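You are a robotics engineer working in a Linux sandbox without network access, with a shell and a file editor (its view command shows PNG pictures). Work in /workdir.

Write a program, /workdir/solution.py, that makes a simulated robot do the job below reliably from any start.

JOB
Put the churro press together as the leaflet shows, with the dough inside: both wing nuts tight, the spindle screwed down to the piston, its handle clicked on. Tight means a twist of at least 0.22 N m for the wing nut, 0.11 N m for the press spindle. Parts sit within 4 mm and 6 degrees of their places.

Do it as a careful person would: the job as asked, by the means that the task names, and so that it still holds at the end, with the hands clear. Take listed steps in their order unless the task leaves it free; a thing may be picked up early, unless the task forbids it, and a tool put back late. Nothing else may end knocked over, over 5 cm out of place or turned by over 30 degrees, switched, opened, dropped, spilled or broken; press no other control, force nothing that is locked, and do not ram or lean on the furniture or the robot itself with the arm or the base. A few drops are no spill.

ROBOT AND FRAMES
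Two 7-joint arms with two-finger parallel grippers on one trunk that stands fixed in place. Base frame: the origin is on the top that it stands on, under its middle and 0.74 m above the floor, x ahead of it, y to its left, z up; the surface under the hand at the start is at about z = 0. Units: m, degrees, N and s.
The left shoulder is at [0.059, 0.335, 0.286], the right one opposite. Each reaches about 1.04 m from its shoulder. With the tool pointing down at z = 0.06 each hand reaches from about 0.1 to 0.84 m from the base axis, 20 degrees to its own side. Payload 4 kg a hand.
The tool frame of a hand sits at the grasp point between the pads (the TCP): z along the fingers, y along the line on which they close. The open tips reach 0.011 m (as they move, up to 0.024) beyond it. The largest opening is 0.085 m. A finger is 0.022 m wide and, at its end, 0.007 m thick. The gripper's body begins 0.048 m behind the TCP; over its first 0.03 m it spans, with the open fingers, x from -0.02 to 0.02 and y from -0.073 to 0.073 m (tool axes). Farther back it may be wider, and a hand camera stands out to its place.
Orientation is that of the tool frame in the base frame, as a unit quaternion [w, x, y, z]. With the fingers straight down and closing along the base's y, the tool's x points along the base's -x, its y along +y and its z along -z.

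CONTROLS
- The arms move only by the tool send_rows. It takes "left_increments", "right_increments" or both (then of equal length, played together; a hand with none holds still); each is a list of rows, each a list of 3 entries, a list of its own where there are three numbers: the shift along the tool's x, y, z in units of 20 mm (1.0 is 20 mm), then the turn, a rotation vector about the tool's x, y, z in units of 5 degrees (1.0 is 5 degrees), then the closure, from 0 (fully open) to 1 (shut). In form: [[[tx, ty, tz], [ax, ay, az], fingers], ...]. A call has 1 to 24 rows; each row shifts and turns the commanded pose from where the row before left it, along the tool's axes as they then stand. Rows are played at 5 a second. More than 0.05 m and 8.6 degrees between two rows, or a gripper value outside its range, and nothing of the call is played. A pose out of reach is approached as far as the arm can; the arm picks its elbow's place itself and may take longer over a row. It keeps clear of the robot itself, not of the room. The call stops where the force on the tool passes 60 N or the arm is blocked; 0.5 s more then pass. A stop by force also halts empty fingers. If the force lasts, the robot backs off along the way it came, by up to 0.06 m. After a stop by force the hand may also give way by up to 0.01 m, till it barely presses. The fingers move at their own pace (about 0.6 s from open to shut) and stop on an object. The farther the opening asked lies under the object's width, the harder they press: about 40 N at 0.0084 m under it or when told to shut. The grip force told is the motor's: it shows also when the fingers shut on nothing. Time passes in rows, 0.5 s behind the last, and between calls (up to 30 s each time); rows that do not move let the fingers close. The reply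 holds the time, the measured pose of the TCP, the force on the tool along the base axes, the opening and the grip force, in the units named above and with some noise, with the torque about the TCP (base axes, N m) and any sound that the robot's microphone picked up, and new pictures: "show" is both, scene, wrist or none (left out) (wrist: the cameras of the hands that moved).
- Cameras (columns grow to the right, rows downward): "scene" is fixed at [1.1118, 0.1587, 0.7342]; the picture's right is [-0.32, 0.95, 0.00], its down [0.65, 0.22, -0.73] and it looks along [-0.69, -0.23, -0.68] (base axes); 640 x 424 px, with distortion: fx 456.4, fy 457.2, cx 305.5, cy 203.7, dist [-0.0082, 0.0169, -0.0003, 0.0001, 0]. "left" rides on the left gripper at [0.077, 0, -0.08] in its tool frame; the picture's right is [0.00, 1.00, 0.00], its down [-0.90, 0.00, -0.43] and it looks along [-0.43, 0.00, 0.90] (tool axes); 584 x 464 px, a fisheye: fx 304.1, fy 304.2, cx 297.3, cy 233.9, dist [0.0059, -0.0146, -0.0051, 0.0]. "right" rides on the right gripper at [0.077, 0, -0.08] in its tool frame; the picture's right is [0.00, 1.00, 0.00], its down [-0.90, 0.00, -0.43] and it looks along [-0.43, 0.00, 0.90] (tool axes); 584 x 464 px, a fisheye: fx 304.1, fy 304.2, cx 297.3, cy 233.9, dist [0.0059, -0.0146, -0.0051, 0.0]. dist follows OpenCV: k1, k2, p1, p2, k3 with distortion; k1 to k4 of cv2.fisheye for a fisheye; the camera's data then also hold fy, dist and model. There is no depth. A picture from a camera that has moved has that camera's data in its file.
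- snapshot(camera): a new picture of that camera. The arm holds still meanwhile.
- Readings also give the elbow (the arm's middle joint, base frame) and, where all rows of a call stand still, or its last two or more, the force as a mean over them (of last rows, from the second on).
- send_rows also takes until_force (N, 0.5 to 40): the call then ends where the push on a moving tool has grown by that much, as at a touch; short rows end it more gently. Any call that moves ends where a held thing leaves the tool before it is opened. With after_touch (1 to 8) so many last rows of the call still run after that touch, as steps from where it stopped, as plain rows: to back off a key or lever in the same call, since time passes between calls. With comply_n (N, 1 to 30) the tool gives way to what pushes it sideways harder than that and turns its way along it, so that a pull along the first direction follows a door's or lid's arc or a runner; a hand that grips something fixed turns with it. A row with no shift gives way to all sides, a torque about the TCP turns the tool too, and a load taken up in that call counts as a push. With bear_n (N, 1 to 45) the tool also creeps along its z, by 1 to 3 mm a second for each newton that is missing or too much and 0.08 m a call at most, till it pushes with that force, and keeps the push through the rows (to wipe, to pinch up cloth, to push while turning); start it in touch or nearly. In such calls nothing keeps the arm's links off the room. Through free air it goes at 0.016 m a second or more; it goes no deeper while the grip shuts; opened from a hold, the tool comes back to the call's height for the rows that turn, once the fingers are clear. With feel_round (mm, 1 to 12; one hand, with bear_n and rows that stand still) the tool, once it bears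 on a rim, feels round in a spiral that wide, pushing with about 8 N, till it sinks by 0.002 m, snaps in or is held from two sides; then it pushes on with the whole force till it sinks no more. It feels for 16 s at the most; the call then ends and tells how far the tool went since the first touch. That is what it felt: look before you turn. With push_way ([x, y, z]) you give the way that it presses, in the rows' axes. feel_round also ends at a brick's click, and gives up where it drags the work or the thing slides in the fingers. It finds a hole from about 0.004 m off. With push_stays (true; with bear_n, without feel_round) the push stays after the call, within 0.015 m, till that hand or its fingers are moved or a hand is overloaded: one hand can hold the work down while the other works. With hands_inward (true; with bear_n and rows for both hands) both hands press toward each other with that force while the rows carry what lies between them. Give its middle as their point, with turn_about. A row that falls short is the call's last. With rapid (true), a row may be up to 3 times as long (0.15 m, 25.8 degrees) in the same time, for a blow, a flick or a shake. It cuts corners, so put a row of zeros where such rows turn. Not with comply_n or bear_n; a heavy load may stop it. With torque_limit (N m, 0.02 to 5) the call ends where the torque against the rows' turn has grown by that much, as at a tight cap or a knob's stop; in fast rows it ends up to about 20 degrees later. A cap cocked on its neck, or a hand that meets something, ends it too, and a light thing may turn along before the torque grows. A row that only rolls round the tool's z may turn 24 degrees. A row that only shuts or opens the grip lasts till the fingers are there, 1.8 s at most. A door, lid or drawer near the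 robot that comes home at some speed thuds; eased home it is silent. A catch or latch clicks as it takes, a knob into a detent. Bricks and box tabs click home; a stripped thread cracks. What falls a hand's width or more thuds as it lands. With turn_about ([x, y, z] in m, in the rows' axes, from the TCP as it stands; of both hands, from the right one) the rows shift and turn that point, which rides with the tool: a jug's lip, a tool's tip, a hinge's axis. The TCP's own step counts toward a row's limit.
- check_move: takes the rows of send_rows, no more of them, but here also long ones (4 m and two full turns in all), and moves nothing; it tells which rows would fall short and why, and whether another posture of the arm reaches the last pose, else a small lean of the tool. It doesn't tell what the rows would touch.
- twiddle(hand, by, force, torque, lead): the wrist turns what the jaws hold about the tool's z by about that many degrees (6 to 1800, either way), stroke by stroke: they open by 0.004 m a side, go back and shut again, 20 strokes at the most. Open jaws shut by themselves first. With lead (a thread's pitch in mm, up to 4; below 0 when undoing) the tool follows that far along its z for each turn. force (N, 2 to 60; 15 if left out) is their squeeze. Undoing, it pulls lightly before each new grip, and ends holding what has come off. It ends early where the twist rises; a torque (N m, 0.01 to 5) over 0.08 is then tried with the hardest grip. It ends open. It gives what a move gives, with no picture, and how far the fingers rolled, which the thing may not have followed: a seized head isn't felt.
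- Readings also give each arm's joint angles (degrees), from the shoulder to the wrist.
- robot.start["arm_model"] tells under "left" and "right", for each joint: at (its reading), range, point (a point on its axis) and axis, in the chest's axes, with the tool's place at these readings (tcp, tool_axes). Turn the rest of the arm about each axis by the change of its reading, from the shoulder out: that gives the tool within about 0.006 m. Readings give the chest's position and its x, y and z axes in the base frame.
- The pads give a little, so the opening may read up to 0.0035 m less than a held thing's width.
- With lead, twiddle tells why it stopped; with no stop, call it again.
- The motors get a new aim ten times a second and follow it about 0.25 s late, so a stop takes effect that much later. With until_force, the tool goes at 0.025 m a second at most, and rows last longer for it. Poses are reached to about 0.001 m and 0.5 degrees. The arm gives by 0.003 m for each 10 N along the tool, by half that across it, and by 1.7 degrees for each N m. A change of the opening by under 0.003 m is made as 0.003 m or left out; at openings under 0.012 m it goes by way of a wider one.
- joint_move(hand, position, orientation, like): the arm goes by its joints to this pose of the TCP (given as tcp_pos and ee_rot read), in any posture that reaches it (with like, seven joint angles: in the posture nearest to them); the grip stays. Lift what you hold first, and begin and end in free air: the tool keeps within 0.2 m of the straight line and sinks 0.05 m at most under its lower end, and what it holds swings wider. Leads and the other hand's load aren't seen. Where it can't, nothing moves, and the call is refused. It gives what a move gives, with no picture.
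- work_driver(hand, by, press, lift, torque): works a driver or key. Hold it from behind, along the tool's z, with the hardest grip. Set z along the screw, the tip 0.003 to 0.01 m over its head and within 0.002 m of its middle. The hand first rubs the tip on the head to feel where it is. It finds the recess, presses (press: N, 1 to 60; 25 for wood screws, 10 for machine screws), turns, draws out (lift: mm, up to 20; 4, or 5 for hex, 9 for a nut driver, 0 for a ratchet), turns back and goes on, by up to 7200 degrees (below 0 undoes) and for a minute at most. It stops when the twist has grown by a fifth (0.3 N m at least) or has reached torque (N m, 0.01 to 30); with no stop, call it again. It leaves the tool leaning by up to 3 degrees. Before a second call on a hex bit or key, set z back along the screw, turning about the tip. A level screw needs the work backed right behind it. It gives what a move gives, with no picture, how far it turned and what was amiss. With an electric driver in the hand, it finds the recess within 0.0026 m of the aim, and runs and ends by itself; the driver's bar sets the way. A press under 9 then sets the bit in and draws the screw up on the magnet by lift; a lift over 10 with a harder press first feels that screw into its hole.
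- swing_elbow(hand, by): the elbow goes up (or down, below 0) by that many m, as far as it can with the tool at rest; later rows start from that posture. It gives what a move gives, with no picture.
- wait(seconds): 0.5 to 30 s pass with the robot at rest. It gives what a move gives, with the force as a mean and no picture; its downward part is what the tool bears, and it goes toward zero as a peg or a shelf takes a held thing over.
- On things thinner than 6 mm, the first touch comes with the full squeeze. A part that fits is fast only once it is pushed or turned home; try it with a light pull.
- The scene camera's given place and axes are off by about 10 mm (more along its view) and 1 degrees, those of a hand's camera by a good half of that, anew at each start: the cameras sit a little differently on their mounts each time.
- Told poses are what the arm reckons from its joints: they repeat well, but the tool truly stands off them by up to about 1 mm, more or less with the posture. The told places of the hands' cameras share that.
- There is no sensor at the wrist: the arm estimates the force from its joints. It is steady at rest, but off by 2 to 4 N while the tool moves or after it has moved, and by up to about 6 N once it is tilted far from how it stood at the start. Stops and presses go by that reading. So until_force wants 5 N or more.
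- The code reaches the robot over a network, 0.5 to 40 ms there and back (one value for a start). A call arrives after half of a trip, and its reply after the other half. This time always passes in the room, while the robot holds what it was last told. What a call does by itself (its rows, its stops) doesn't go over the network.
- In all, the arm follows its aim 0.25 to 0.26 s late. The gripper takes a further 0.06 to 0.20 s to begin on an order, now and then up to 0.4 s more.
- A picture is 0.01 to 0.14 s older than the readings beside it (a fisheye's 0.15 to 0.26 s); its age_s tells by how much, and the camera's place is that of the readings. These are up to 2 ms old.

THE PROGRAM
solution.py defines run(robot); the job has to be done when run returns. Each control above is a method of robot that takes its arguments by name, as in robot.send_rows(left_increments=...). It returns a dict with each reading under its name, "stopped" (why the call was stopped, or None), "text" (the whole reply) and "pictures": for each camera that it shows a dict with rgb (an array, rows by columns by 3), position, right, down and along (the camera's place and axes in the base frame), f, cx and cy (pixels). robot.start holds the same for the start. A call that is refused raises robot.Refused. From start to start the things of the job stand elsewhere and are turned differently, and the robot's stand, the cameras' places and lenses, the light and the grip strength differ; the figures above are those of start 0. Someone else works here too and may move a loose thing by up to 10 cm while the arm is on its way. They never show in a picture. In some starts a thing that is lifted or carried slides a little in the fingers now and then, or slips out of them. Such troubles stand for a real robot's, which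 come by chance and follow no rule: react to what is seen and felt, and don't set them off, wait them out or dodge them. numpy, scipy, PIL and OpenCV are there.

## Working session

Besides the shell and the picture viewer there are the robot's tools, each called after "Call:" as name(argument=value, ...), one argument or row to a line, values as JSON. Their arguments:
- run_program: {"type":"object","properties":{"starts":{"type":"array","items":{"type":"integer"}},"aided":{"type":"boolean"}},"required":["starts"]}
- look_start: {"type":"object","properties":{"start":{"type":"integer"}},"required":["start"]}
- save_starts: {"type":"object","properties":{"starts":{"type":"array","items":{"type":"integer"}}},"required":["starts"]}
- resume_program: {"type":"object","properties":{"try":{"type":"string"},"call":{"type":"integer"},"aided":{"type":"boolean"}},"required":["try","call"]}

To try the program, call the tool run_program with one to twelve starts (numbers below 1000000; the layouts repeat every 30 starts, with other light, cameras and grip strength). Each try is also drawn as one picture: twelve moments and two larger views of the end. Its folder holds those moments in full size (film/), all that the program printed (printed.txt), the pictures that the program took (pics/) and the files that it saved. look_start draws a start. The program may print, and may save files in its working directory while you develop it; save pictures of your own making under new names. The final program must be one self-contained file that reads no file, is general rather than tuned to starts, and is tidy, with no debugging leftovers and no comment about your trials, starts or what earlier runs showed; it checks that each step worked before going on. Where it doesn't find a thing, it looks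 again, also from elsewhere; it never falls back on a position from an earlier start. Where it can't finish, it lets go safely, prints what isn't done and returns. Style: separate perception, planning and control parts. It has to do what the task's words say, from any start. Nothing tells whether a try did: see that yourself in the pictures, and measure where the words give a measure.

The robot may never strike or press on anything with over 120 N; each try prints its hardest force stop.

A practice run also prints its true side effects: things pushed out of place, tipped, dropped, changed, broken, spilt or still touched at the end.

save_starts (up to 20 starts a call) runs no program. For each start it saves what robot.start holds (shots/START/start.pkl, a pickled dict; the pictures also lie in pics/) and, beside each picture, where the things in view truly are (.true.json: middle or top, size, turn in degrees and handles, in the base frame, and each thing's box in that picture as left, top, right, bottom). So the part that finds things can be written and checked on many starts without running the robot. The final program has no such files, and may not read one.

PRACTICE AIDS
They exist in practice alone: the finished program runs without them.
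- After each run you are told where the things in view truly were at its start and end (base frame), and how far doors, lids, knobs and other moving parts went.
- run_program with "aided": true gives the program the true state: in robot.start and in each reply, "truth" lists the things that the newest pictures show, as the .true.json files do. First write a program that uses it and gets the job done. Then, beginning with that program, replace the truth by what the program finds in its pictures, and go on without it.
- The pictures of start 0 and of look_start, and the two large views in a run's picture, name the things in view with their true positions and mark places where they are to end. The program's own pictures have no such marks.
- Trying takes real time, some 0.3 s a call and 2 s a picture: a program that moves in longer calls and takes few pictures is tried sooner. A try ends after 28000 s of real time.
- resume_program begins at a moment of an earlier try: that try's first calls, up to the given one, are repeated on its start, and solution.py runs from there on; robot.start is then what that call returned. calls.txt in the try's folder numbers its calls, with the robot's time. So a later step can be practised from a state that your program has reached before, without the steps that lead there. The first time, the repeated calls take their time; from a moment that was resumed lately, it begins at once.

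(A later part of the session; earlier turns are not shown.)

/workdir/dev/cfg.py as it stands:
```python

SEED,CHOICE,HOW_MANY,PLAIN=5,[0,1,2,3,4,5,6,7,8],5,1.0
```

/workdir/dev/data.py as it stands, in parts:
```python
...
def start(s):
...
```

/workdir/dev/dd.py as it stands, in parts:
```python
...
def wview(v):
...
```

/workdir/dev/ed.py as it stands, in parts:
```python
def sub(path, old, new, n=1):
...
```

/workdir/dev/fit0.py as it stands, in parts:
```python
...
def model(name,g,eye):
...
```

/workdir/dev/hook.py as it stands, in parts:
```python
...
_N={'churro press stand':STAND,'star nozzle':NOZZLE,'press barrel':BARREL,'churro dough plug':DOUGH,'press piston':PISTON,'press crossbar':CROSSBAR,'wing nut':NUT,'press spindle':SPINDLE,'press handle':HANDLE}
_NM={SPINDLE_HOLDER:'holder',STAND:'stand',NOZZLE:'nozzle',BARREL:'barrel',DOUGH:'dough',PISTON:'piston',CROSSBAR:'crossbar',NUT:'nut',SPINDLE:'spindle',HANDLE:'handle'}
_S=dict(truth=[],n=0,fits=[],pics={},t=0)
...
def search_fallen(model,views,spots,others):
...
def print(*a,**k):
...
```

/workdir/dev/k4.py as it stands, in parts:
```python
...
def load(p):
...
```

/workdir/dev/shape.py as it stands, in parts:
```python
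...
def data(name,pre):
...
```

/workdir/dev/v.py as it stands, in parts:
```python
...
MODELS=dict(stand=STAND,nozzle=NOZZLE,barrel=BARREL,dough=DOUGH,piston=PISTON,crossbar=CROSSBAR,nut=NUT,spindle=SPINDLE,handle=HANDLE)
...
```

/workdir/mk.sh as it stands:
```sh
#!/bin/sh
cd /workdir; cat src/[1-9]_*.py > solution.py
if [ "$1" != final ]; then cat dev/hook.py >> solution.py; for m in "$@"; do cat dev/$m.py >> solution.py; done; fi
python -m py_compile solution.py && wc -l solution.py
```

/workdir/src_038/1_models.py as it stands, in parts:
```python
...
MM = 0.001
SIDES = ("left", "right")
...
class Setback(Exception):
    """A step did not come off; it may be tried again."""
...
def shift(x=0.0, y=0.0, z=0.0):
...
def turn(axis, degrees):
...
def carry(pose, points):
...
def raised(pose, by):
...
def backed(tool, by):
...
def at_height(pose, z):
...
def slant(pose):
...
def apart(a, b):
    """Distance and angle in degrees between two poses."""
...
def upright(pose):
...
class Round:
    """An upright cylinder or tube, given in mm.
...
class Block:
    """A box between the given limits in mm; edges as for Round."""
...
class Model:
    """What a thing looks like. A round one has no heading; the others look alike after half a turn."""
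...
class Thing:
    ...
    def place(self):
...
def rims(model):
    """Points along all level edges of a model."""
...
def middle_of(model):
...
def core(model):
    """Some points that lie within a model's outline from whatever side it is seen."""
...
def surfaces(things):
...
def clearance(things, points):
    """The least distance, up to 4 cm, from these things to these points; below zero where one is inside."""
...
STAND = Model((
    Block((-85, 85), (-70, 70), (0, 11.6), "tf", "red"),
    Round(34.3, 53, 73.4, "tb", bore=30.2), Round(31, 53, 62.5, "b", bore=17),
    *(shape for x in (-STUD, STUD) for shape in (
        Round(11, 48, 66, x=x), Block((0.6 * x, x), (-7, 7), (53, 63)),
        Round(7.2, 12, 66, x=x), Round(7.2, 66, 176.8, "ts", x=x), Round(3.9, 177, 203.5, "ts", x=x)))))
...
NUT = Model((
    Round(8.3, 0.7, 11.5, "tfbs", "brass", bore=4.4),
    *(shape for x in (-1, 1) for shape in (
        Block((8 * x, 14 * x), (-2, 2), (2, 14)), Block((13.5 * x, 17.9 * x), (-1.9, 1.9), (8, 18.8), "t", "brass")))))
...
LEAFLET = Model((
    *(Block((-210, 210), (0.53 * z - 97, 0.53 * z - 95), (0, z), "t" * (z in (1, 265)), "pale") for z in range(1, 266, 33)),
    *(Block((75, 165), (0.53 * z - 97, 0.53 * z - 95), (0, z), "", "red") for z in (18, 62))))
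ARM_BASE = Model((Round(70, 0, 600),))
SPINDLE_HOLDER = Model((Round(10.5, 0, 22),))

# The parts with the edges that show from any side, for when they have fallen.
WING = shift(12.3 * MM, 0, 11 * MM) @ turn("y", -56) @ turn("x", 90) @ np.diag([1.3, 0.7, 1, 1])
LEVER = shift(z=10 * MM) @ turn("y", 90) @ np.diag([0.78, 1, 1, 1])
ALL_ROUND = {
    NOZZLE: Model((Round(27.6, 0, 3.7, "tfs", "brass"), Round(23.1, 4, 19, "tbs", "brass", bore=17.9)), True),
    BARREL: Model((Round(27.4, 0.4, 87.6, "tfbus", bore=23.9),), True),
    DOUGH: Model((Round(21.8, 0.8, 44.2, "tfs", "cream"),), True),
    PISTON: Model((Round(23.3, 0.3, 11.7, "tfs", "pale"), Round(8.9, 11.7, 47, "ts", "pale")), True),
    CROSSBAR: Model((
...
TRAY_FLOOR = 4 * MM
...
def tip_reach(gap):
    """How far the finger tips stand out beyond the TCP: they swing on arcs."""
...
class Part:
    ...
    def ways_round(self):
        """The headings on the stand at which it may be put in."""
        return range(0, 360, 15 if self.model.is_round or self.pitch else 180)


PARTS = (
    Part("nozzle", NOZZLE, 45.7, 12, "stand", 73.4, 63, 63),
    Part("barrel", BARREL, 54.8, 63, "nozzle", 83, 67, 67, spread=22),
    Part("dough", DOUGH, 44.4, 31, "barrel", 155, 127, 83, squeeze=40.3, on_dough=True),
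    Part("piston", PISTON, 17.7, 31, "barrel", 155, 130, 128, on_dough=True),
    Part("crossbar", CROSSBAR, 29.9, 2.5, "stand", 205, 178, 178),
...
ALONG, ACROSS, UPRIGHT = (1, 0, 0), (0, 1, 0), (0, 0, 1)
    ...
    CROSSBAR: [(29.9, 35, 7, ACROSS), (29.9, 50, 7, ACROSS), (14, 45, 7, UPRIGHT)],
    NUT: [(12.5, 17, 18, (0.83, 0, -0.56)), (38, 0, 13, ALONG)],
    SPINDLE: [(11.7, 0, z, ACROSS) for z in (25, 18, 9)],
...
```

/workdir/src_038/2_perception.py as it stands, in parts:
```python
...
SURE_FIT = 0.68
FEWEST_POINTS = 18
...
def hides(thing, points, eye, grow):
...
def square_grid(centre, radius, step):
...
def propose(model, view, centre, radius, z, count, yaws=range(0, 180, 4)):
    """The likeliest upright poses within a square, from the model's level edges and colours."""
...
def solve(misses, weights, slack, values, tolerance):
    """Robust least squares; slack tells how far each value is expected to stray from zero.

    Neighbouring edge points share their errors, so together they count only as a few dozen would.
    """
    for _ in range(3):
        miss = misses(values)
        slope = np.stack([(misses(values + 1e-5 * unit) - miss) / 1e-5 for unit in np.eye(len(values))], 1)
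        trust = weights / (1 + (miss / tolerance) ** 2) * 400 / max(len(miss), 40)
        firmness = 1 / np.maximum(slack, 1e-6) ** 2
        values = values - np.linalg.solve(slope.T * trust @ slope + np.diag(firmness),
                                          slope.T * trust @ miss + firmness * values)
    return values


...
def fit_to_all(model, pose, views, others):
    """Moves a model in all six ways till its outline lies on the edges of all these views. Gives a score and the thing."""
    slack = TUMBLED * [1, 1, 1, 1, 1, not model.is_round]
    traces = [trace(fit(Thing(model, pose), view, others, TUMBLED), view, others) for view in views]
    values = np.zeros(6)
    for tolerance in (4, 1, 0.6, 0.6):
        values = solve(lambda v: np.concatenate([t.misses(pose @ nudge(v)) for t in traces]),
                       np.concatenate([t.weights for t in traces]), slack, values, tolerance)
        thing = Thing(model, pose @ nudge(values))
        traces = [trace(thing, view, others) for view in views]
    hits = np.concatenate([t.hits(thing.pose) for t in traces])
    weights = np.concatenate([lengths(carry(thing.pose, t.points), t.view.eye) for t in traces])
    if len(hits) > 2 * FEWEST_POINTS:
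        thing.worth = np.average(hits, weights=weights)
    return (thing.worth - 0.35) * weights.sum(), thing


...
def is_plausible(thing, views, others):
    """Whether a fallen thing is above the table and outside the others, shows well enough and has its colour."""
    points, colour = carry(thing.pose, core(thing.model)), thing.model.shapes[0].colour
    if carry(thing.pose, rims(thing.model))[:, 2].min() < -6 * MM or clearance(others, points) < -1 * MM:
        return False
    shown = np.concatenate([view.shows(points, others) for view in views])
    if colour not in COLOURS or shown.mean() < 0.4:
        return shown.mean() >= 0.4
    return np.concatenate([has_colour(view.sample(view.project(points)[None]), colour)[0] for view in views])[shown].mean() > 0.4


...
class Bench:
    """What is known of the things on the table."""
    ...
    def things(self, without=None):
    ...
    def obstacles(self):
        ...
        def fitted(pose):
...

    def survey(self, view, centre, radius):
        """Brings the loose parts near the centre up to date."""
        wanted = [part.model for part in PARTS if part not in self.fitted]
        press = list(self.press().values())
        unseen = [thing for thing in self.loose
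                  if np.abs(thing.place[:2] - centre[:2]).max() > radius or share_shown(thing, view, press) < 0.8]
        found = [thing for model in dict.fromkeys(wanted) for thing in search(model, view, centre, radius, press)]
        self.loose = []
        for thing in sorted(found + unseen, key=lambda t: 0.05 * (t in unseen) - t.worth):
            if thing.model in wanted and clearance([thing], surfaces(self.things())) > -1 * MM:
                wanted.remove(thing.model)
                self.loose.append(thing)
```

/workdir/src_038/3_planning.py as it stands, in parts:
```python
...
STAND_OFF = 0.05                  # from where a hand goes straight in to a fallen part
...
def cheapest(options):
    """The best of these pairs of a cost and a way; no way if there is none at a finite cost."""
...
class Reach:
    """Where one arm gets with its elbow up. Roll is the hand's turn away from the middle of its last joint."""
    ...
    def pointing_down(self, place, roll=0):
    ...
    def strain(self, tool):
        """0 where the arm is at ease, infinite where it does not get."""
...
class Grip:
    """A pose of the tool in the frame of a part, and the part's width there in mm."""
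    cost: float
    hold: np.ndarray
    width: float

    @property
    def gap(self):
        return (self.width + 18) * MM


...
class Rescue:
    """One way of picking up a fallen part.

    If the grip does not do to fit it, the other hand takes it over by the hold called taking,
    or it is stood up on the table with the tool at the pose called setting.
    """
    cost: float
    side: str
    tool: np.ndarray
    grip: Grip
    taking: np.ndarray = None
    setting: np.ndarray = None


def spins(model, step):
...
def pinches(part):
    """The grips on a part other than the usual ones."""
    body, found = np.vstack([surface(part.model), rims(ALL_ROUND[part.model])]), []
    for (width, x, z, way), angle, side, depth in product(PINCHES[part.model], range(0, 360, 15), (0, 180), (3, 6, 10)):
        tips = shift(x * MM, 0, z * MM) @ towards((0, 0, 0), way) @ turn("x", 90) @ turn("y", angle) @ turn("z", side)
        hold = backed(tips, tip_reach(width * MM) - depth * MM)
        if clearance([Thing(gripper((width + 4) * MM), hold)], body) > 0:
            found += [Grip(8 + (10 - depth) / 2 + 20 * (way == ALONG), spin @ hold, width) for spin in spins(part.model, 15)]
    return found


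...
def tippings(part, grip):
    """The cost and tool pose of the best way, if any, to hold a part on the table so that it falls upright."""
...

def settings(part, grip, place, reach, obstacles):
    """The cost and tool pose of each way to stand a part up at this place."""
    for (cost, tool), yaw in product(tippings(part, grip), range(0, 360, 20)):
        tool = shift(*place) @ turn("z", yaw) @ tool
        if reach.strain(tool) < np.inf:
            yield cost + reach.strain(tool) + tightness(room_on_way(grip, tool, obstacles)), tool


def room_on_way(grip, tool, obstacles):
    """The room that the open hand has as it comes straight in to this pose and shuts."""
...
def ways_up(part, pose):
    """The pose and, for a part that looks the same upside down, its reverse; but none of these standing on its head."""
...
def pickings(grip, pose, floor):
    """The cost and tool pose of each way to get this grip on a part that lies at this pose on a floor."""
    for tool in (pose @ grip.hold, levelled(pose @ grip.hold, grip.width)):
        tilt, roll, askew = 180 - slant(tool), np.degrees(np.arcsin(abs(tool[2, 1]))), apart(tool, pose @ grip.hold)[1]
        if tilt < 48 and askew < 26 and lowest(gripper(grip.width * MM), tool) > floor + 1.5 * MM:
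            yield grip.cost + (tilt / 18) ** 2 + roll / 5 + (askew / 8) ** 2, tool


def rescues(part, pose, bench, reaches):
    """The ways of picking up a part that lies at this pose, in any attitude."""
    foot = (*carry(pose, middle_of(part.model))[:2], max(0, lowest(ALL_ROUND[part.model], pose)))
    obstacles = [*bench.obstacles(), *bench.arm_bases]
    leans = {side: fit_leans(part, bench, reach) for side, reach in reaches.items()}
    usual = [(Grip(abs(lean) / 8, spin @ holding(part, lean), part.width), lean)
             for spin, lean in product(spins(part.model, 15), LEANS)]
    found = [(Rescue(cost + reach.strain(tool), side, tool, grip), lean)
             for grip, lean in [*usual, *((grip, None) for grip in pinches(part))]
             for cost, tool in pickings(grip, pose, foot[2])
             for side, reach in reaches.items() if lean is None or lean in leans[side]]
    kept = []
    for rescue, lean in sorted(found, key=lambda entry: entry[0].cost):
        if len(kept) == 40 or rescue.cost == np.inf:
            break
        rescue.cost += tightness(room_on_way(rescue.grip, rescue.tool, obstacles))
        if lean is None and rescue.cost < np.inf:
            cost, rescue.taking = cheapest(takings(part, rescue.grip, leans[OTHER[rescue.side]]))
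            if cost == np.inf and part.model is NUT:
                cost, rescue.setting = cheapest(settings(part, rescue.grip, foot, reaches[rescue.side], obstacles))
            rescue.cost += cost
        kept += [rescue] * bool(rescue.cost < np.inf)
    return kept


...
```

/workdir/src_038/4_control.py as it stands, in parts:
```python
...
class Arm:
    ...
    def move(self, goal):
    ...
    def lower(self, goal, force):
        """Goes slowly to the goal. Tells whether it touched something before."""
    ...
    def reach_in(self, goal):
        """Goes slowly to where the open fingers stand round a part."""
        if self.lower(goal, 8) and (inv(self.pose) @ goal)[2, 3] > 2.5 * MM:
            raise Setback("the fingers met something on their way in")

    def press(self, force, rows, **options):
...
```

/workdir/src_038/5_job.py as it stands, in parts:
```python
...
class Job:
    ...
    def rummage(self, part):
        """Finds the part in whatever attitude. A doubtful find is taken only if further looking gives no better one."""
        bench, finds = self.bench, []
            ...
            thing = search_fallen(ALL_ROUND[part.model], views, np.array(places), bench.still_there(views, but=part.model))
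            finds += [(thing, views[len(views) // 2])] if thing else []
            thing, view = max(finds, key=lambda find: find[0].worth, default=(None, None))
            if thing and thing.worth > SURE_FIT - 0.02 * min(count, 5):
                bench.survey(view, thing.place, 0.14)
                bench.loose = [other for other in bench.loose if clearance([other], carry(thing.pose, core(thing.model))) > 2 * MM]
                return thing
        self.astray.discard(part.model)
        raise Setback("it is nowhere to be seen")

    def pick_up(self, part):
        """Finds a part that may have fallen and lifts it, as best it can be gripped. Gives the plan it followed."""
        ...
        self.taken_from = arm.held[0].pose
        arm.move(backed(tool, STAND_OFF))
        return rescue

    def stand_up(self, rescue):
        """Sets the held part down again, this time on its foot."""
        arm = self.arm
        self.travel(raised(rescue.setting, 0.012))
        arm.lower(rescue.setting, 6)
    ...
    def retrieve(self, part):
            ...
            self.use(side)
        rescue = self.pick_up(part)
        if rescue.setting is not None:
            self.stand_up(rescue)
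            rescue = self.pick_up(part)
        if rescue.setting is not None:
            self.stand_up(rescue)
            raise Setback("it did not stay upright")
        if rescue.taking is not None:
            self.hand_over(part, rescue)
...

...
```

View /workdir/pics/t.png

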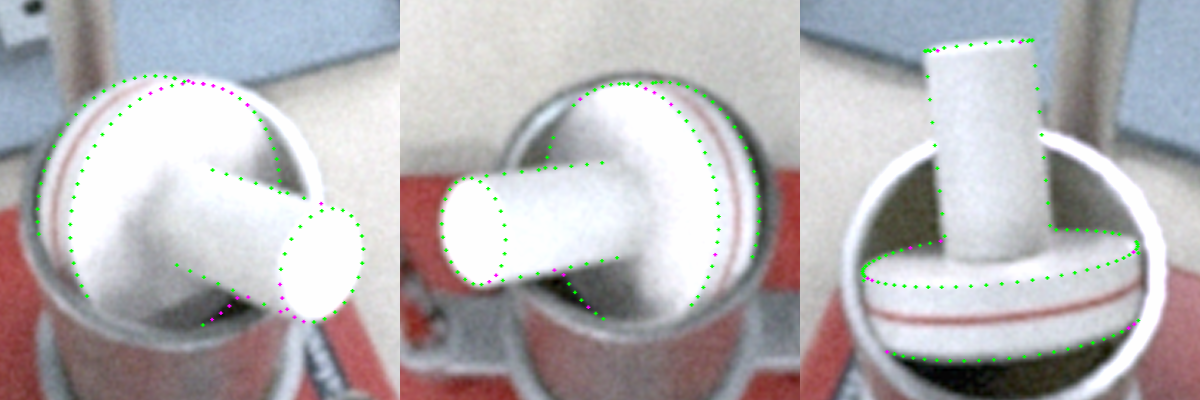

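```bash
cd /workdir/dev; export OMP_NUM_THREADS=1 OPENBLAS_NUM_THREADS=1; cat ed.py; python - <<'EOF'
from ed import *
sub(M,'''SPINDLE_HOLDER = Model((Round(10.5, 0, 22),))
''','''SPINDLE_HOLDER = Model((Round(10.5, 0, 22),))
TRAY = Model((Block((-134, 134), (-159, 159), (0, 11), "t", "tray"),))
TRAY_RIM = Model(tuple(
    shape for way in (-1, 1) for start in range(-160, 160, 80) for shape in (
        Block((131 * way, 134 * way), (start, start + 80), (0, 11)),
        Block((0.84 * start, 0.84 * start + 67), (156 * way, 159 * way), (0, 11)))))
''')
sub(M,'''(38, 0, 13, ALONG)],''','''(40.3, 0, 13, ALONG), (18.4, 0, 9.2, UPRIGHT)],''')
sub(V,'''    """Whether a fallen thing is above the table and outside the others, shows well enough and has its colour."""
    points, colour = carry(thing.pose, core(thing.model)), thing.model.shapes[0].colour
    if carry(thing.pose, rims(thing.model))[:, 2].min() < -6 * MM or clearance(others, points) < -1 * MM:
        return False
''','''    """Whether a fallen thing rests on something, lies outside the others, shows well enough and has its colour."""
    points, edges = (carry(thing.pose, own) for own in (core(thing.model), rims(thing.model)))
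    colour, foot = thing.model.shapes[0].colour, edges[:, 2].min()
    floats = foot > 0.016 and clearance(others, edges) > 6 * MM
    if floats or foot < -6 * MM or any(hides(other, points, points + 1e-4, -1 * MM).any() for other in others):
        return False
''')
sub(V,'''    def survey(self, view, centre, radius):''','''    def see_trays(self, views, near):
        """Notes the rims of the trays near a place."""
        others = self.things()
        for number, centre in enumerate(self.trays):
            self.fixtures.pop(f"tray {number}", None)
            if norm(centre - near[:2]) < 0.3:
                fits = [fit_to_all(TRAY, propose(TRAY, view, centre, 0.12, 0, 1)[0], views, others) for view in views]
                tray = max(fits, key=itemgetter(0))[1]
                if tray.worth > SURE_FIT and abs(tray.place[2]) < 6 * MM:
                    self.fixtures[f"tray {number}"] = Thing(TRAY_RIM, at_height(upright(tray.pose), 0))

    def survey(self, view, centre, radius):''')
sub(C,'''        if self.lower(goal, 8) and (inv(self.pose) @ goal)[2, 3] > 2.5 * MM:
''','''        self.lower(goal, 8)
        if (inv(self.pose) @ goal)[2, 3] > 3 * MM:
''')
sub(P,'''def settings(part, grip, place, reach, obstacles):
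    """The cost and tool pose of each way to stand a part up at this place."""
    for (cost, tool), yaw in product(tippings(part, grip), range(0, 360, 20)):
''','''def roomy_place(foot, bench, reach):
    """This place if there is room enough round it for any grip, else the best one near it on a tray."""
    crowd = surfaces([*bench.obstacles(), *bench.arm_bases])[:, :2]
    places = [foot, *((*spot, TRAY_FLOOR) for tray in bench.trays for spot in square_grid(tray, 0.06, 0.02).reshape(-1, 2))]
    return min(places, key=lambda place: norm(np.subtract(place, foot)) + 0.03 * reach.strain(reach.pointing_down(place))
               + 8 * max(0, 0.055 - norm(crowd - place[:2], axis=1).min()))


def settings(part, rescue, foot, place, reach, obstacles):
    """The cost and tool pose of each way to stand a part up at this place or, failing that, to lay it down there."""
    grip, as_it_lies = rescue.grip, [(20, inv(shift(*foot)) @ rescue.tool)] * (place is not foot)
    for (cost, tool), yaw in product(tippings(part, grip) or as_it_lies, range(0, 360, 20)):
''')
sub(P,'''                cost, rescue.setting = cheapest(settings(part, rescue.grip, foot, reaches[rescue.side], obstacles))
''','''                reach = reaches[rescue.side]
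                cost, rescue.setting = cheapest(settings(part, rescue, foot, roomy_place(foot, bench, reach), reach, obstacles))
''')
sub(P,'''    or it is stood up on the table with the tool at the pose called setting.''','''    or it is set down again, upright or in a roomier place, with the tool at the pose called setting.''')
sub(P,'askew < 26','askew < 31')
sub(J,'''            finds += [(thing, views[len(views) // 2])] if thing else []
            thing, view = max(finds, key=lambda find: find[0].worth, default=(None, None))
            if thing and thing.worth > SURE_FIT - 0.02 * min(count, 5):
                bench.survey(view, thing.place, 0.14)
''','''            finds += [(thing, views)] if thing else []
            thing, views = max(finds, key=lambda find: find[0].worth, default=(None, None))
            if thing and thing.worth > SURE_FIT - 0.02 * np.clip(count - 1, 0, 5):
                bench.survey(views[len(views) // 2], thing.place, 0.14)
''')
sub(J,'''> 2 * MM]
                return thing
''','''> 2 * MM]
                bench.see_trays(views, thing.place)
                return thing
''')
sub(J,'''        arm.move(backed(tool, STAND_OFF))
        return rescue

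    def stand_up(self, rescue):
        """Sets the held part down again, this time on its foot."""
        arm = self.arm
''','''        arm.move(raised(tool, STAND_OFF) if thing.place[2] > 0.06 else backed(tool, STAND_OFF))
        return rescue

    def set_down(self, rescue):
        """Sets the held part down again so that it can be given a better grip."""
        arm = self.arm
        self.trail.append((rescue.setting @ arm.load.pose)[:3, 3])
''')
sub(J,'''        rescue = self.pick_up(part)
        if rescue.setting is not None:
            self.stand_up(rescue)
            rescue = self.pick_up(part)
        if rescue.setting is not None:
            self.stand_up(rescue)
            raise Setback("it did not stay upright")
''','''        for _ in range(3):
            rescue = self.pick_up(part)
            if rescue.setting is None:
                break
            self.set_down(rescue)
        else:
            raise Setback("it did not stay upright")
''')
EOF
sed -i "s/_NM={SPINDLE_HOLDER:'holder',/_NM={TRAY:'tray',TRAY_RIM:'rim',SPINDLE_HOLDER:'holder',/" hook.py
cat > m4.py <<'EOF'
"""rescue plans for kept search results: run:idx ..."""
from dd import *; import data
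NAMES=data.NAMES
def mkbench(s,stand=None):
    d,T=data.start(s%30)
    R={h:Reach(np.array(d['arm_model'][h]['point'][1])+d['chest position']) for h in SIDES}
    b=Bench([x.shoulder for x in R.values()]); P=lambda t,z=0:shift(*t['centre'][:2],z)@turn('z',t['yaw'])
    b.stand=Thing(STAND,stand if stand is not None else P([t for t in T if t['name']=='stand'][0]))
    b.fixtures['leaflet']=Thing(LEAFLET,P([t for t in T if t['name']=='leaflet'][0]))
    b.trays=[np.array(t['centre'][:2]) for t in T if t['name']=='tray']
    return b,R,T,P
def say(part,pose,b,R):
    t0=time.time(); c=[x for p in ways_up(part,pose) for x in rescues(part,p,b,R)]; s=f"tilt {slant(pose):3.0f} droop {np.degrees(np.arcsin(pose[2,0])):3.0f} n{len(c)}"; x=None
    if c:
        x=min(c,key=lambda x:x.cost); s+=f" {x.side} cost {x.cost:.1f} w{x.grip.width} tilt {180-slant(x.tool):.0f} askew {apart(x.tool,pose@x.grip.hold)[1]:.0f} tipz {carry(x.tool,(0,0,tip_reach(x.grip.width*MM)))[2]*1e3:.0f} room {room_on_way(x.grip,x.tool,b.obstacles())*1e3:.0f}"
        if x.taking is not None: s+=f" OVER {slant(inv(x.grip.hold)@x.taking):.0f} lean {180-slant(x.taking):.0f}"
        if x.setting is not None: q=x.setting@inv(x.grip.hold); s+=f" SET tool {180-slant(x.setting):.0f} part {slant(q):.0f} away {norm(q[:2,3]-pose[:2,3])*1e3:.0f}"
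    return s+f" {time.time()-t0:.0f}s",x
if __name__=='__main__':
  for a in sys.argv[1:]:
    run,i=a.split(':'); r=pickle.load(open(f'/workdir/runs/{run}/kept.pkl','rb'))[int(i)]
    views=[wview(v) for v in r['views']]; oth=[Thing(MODELS[n],p) for n,p in r['others']]; model=MODELS[r['model']]
    if r['pose'] is None:
        t=search_fallen(ALL_ROUND[model],views,r['spots'],oth); r['pose']=t.pose; print('found',t.worth)
    b,R,T,P=mkbench(int(run.split('start')[1]),r['others'][0][1])
    for p,(n,pose) in zip(PARTS,r['others'][1:]):
        if pose[2,3]>0.05: b.fitted[p]=inv(b.stand.pose)@pose
    part=PARTS[len(b.fitted)]; c=carry(r['pose'],middle_of(ALL_ROUND[part.model]))
    b.loose=[Thing(MODELS[NAMES[t['name']]],P(t,0.004)) for t in r['truth'] if NAMES.get(t['name']) in MODELS and t['centre'][2]<0.06 and norm(t['centre']-c)>0.012]
    b.see_trays(views,c)
    print(a,part.name,[k for k in b.fixtures],say(part,r['pose'],b,R)[0],flush=True)
EOF
(python m4.py 038_start95:2 038_start95:3 038_start95:5 038_start95:7 038_start105:2 038_start105:4 > /tmp/a.txt 2>&1 & python m4.py 038_start101:4 038_start101:5 038_start101:7 038_start101:9 038_start116:2 >/tmp/b.txt 2>&1; wait); cat /tmp/a.txt /tmp/b.txt; python k2.py ../runs/038_start108 4 5 8 11
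```

```text
def sub(path, old, new, n=1):
    s=open(path).read(); assert s.count(old)>=1, (path, old); assert n==0 or s.count(old)==n, (path, old, s.count(old)); open(path,'w').write(s.replace(old,new))
M,V,P,C,J=('/workdir/src/'+x for x in ('1_models.py','2_perception.py','3_planning.py','4_control.py','5_job.py'))
038_start95:2 first wing nut ['leaflet', 'tray 1'] tilt  88 droop -28 n14 left cost 45.3 w12.5 tilt 3 askew 22 tipz 13 room 3 SET tool 55 part 25 away 127 4s
038_start95:3 first wing nut ['leaflet', 'tray 1'] tilt  94 droop  25 n0 1s
038_start95:5 first wing nut ['leaflet', 'tray 1'] tilt  95 droop  26 n0 1s
038_start95:7 first wing nut ['leaflet', 'tray 1'] tilt  94 droop  27 n0 1s
038_start105:2 first wing nut ['leaflet', 'tray 0'] tilt 179 droop   0 n0 0s
038_start105:4 first wing nut ['leaflet', 'tray 0'] tilt 180 droop  -0 n4 left cost 39.3 w40.3 tilt 0 askew 0 tipz 7 room 6 OVER 180 lean 0 1s
038_start101:4 second wing nut ['leaflet', 'tray 1'] tilt  77 droop  34 n2 right cost 42.4 w12.5 tilt 16 askew 20 tipz 18 room 5 SET tool 55 part 25 away 99 2s
038_start101:5 second wing nut ['leaflet', 'tray 1'] tilt   2 droop  -1 n8 left cost 44.8 w40.3 tilt 31 askew 1 tipz 9 room 4 SET tool 20 part 10 away 106 3s
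038_start101:7 second wing nut ['leaflet', 'tray 1'] tilt  26 droop  26 n0 2s
038_start101:9 second wing nut ['leaflet', 'tray 1'] tilt  18 droop  18 n0 3s
found 0.8947737078202749
038_start116:2 piston ['leaflet', 'tray 0', 'tray 1'] tilt  53 droop -21 n11 right cost 21.9 w17.7 tilt 31 askew 25 tipz 167 room 5 9s
others ['stand', 'nozzle', 'barrel', 'dough', 'piston', 'crossbar', 'nut', 'nut', 'handle'] [array([0.07, 0.21, 0.2 ])]
53 q0.72 [206. 164.  26.] 68 False
47 q0.63 [184. 169.  31.] 67 True
36 q0.61 [169. 178.  43.] 157 True
33 q0.59 [210. 160.  23.] 80 False
30 q0.56 [181. 174.  37.] 127 True
pol 53 q0.71 [205. 164.  27.] 67 False 0.007926651289870947
others ['stand', 'nozzle', 'barrel', 'dough', 'piston', 'crossbar', 'nut', 'nut'] [array([0.28, 0.1 , 0.2 ]), array([0.23, 0.22, 0.2 ]), array([0.13, 0.14, 0.2 ])]
128 q0.57 [233. 135.  18.] 82 True
126 q0.57 [209. 165.  16.] 88 True
122 q0.56 [233. 137.  15.] 92 True
122 q0.56 [206. 162.   8.] 74 False
105 q0.53 [201. 170.   2.] 85 False
pol 122 q0.56 [233. 135.  19.] 81 True 0.005758119914001669
others ['stand', 'nozzle', 'barrel', 'dough', 'piston', 'crossbar', 'nut', 'nut'] [array([0.07, 0.21, 0.2 ])]
39 q0.57 [187. 165.  45.] 91 False
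33 q0.57 [186. 172.  29.] 123 True
32 q0.56 [170. 176.  45.] 156 True
28 q0.52 [199. 166.  34.] 64 True
27 q0.53 [191. 168.  45.] 109 False
pol 42 q0.59 [187. 165.  45.] 92 False 0.03015951914323034
others ['stand', 'nozzle', 'barrel', 'dough', 'piston', 'crossbar', 'nut', 'nut', 'handle'] [array([0.07, 0.21, 0.2 ])]
43 q0.60 [186. 165.  46.] 90 False
39 q0.61 [173. 175.  41.] 157 False
37 q0.59 [195. 169.  39.] 42 False
37 q0.57 [190. 169.  42.] 98 True
36 q0.55 [179. 173.  52.] 28 True
pol 59 q0.71 [182. 168.  56.] 92 False 0.04059325136663873
```

```bash
cd /workdir; for r in runs/028_* runs/03[3-6]_*; do grep -H "slipped out" $r/log.txt | sed 's/runs\///; s/\/log.txt:>>>>//; s/: it slipped out of the fingers//' ; done | tr '\n' ';'; echo; for r in runs/028_* runs/03[3-6]_*; do grep -B3 "slipped out" $r/log.txt | grep "left the tool\|g0\.\|g1\.[0-9]/" | grep -o "[a-z_.]* [0-9]* [a-z_=0-9]* p\[[^]]*\]" | tail -1; done; grep -h "SEARCH.*nut q" runs/02[6-9]_*/log.txt runs/03*/log.txt | awk '{print $11,$12,$13,$14,$15,$16,$17,$18,$19,$20,$21}' | wc -l
```

```text
028_start33 nozzle;028_start37 nozzle;028_start45 nozzle;028_start45 handle;028_start56 second wing nut;033_start18 first wing nut;033_start18 spindle;033_start18 handle;033_start18 handle;033_start20 first wing nut;033_start20 handle;033_start26 first wing nut;033_start26 spindle;033_start26 handle;033_start28 first wing nut;034_start65 dough;034_start65 crossbar;034_start67 nozzle;034_start67 nozzle;035_start74 nozzle;035_start74 crossbar;035_start75 nozzle;035_start77 dough;035_start77 spindle;035_start82 barrel;
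travel.follow.play 15  p[598.2, -172.2, 150.0]
travel.follow.play 14  p[490.1, -84.4, 262.7]
travel.follow.play 16  p[462.8, 228.0, 174.4]
travel.follow.play 20  p[699.6, 104.0, 175.9]
follow._play.play 4  p[211.7, 157.4, 82.1]
follow._play.play 6  p[518.0, 170.6, 158.8]
travel.follow.play 15  p[630.3, 169.3, 227.6]
travel.follow.play 13  p[374.3, -187.7, 194.6]
travel.follow.play 16  p[687.8, 128.8, 173.7]
move.follow.play 7  p[556.4, 19.4, 120.6]
travel.follow.play 18  p[633.4, 285.7, 218.8]
travel.follow.play 17  p[154.9, -199.7, 309.5]
53
```

```bash
cd /workdir/dev; export OMP_NUM_THREADS=1 OPENBLAS_NUM_THREADS=1; python - <<'EOF'
from ed import *
sub(M,'''        Block((131 * way, 134 * way), (start, start + 80), (0, 11)),
        Block((0.84 * start, 0.84 * start + 67), (156 * way, 159 * way), (0, 11)))))''','''        Block((132 * way, 133 * way), (start, start + 80), (0, 10)),
        Block((0.84 * start, 0.84 * start + 67), (157 * way, 158 * way), (0, 10)))))''')
sub(M,'''(18.4, 0, 9.2, UPRIGHT)],''','''(18.4, 0, 9.2, UPRIGHT), (16.7, 0, 6, ACROSS)],''')
sub(M,'''        return range(0, 360, 15 if self.model.is_round or self.pitch else 180)
''','''        return range(0, 360, 15 if self.model.is_round or self.pitch else 180)
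''')
sub(P,'''    """A pose of the tool in the frame of a part, and the part's width there in mm."""
    cost: float
    hold: np.ndarray
    width: float

    @property
    def gap(self):
        return (self.width + 18) * MM
''','''    """A pose of the tool in the frame of a part, the part's width there and the extra opening to get round it, in mm."""
    cost: float
    hold: np.ndarray
    width: float
    spread: float = 18

    @property
    def gap(self):
        return (self.width + self.spread) * MM
''')
sub(P,'''            found += [Grip(8 + (10 - depth) / 2 + 20 * (way == ALONG), spin @ hold, width) for spin in spins(part.model, 15)]
''','''            cost, spread = 8 + (10 - depth) / 2 + 20 * (way == ALONG), 11 if part.model is NUT else 18
            found += [Grip(cost, spin @ hold, width, spread) for spin in spins(part.model, 15)]
''')
sub(V,'''    if len(hits) > 2 * FEWEST_POINTS:
        thing.worth = np.average(hits, weights=weights)
''','''    if len(hits) > 2 * FEWEST_POINTS:
        thing.worth = np.average(hits, weights=weights) - 0.12 * (len(views) == 1)
''')
EOF
(python m4.py 038_start95:2 038_start95:3 038_start95:4 038_start95:5 038_start95:6 038_start95:7 038_start105:2 038_start105:4 > /tmp/a.txt 2>&1 & python m4.py 038_start101:4 038_start101:5 038_start101:6 038_start101:7 038_start101:8 038_start101:9 >/tmp/b.txt 2>&1; wait); cat /tmp/a.txt /tmp/b.txt
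```

```text
038_start95:2 first wing nut ['leaflet', 'tray 1'] tilt  88 droop -28 n14 left cost 43.0 w12.5 tilt 3 askew 22 tipz 13 room 4 SET tool 55 part 25 away 127 4s
038_start95:3 first wing nut ['leaflet', 'tray 1'] tilt  94 droop  25 n0 1s
038_start95:4 first wing nut ['leaflet', 'tray 1'] tilt  94 droop -25 n0 1s
038_start95:5 first wing nut ['leaflet', 'tray 1'] tilt  95 droop  26 n4 right cost 54.4 w40.3 tilt 5 askew 26 tipz 4 room 3 OVER 90 lean 0 1s
038_start95:6 first wing nut ['leaflet', 'tray 1'] tilt  83 droop -22 n0 1s
038_start95:7 first wing nut ['leaflet', 'tray 1'] tilt  94 droop  27 n0 1s
038_start105:2 first wing nut ['leaflet', 'tray 0'] tilt 179 droop   0 n40 left cost 28.9 w16.7 tilt 0 askew 1 tipz 8 room 12 SET tool 0 part 180 away 57 7s
038_start105:4 first wing nut ['leaflet', 'tray 0'] tilt 180 droop  -0 n40 left cost 33.9 w16.7 tilt 0 askew 0 tipz 7 room 6 SET tool 0 part 180 away 58 7s
038_start101:4 second wing nut ['leaflet', 'tray 1'] tilt  77 droop  34 n2 right cost 42.3 w12.5 tilt 16 askew 20 tipz 18 room 4 SET tool 55 part 25 away 99 3s
038_start101:5 second wing nut ['leaflet', 'tray 1'] tilt   2 droop  -1 n4 left cost 46.6 w40.3 tilt 31 askew 1 tipz 9 room 3 SET tool 20 part 10 away 106 3s
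038_start101:6 second wing nut ['leaflet', 'tray 1'] tilt   2 droop   1 n11 left cost 27.5 w12.5 tilt 33 askew 0 tipz 12 room 6 SET tool 24 part 10 away 103 4s
038_start101:7 second wing nut ['leaflet', 'tray 1'] tilt  26 droop  26 n0 3s
038_start101:8 second wing nut ['leaflet', 'tray 1'] tilt  28 droop  28 n0 3s
038_start101:9 second wing nut ['leaflet', 'tray 1'] tilt  18 droop  18 n0 3s
```

```bash
cd /workdir; echo; echo 'SEED,CHOICE,HOW_MANY,PLAIN=6,[3,5,6,7],4,1.0' > dev/cfg.py; sed -i '1i\\' dev/cfg.py; ./mk.sh fast inject tumble cfg
```

```text
2293 solution.py
```

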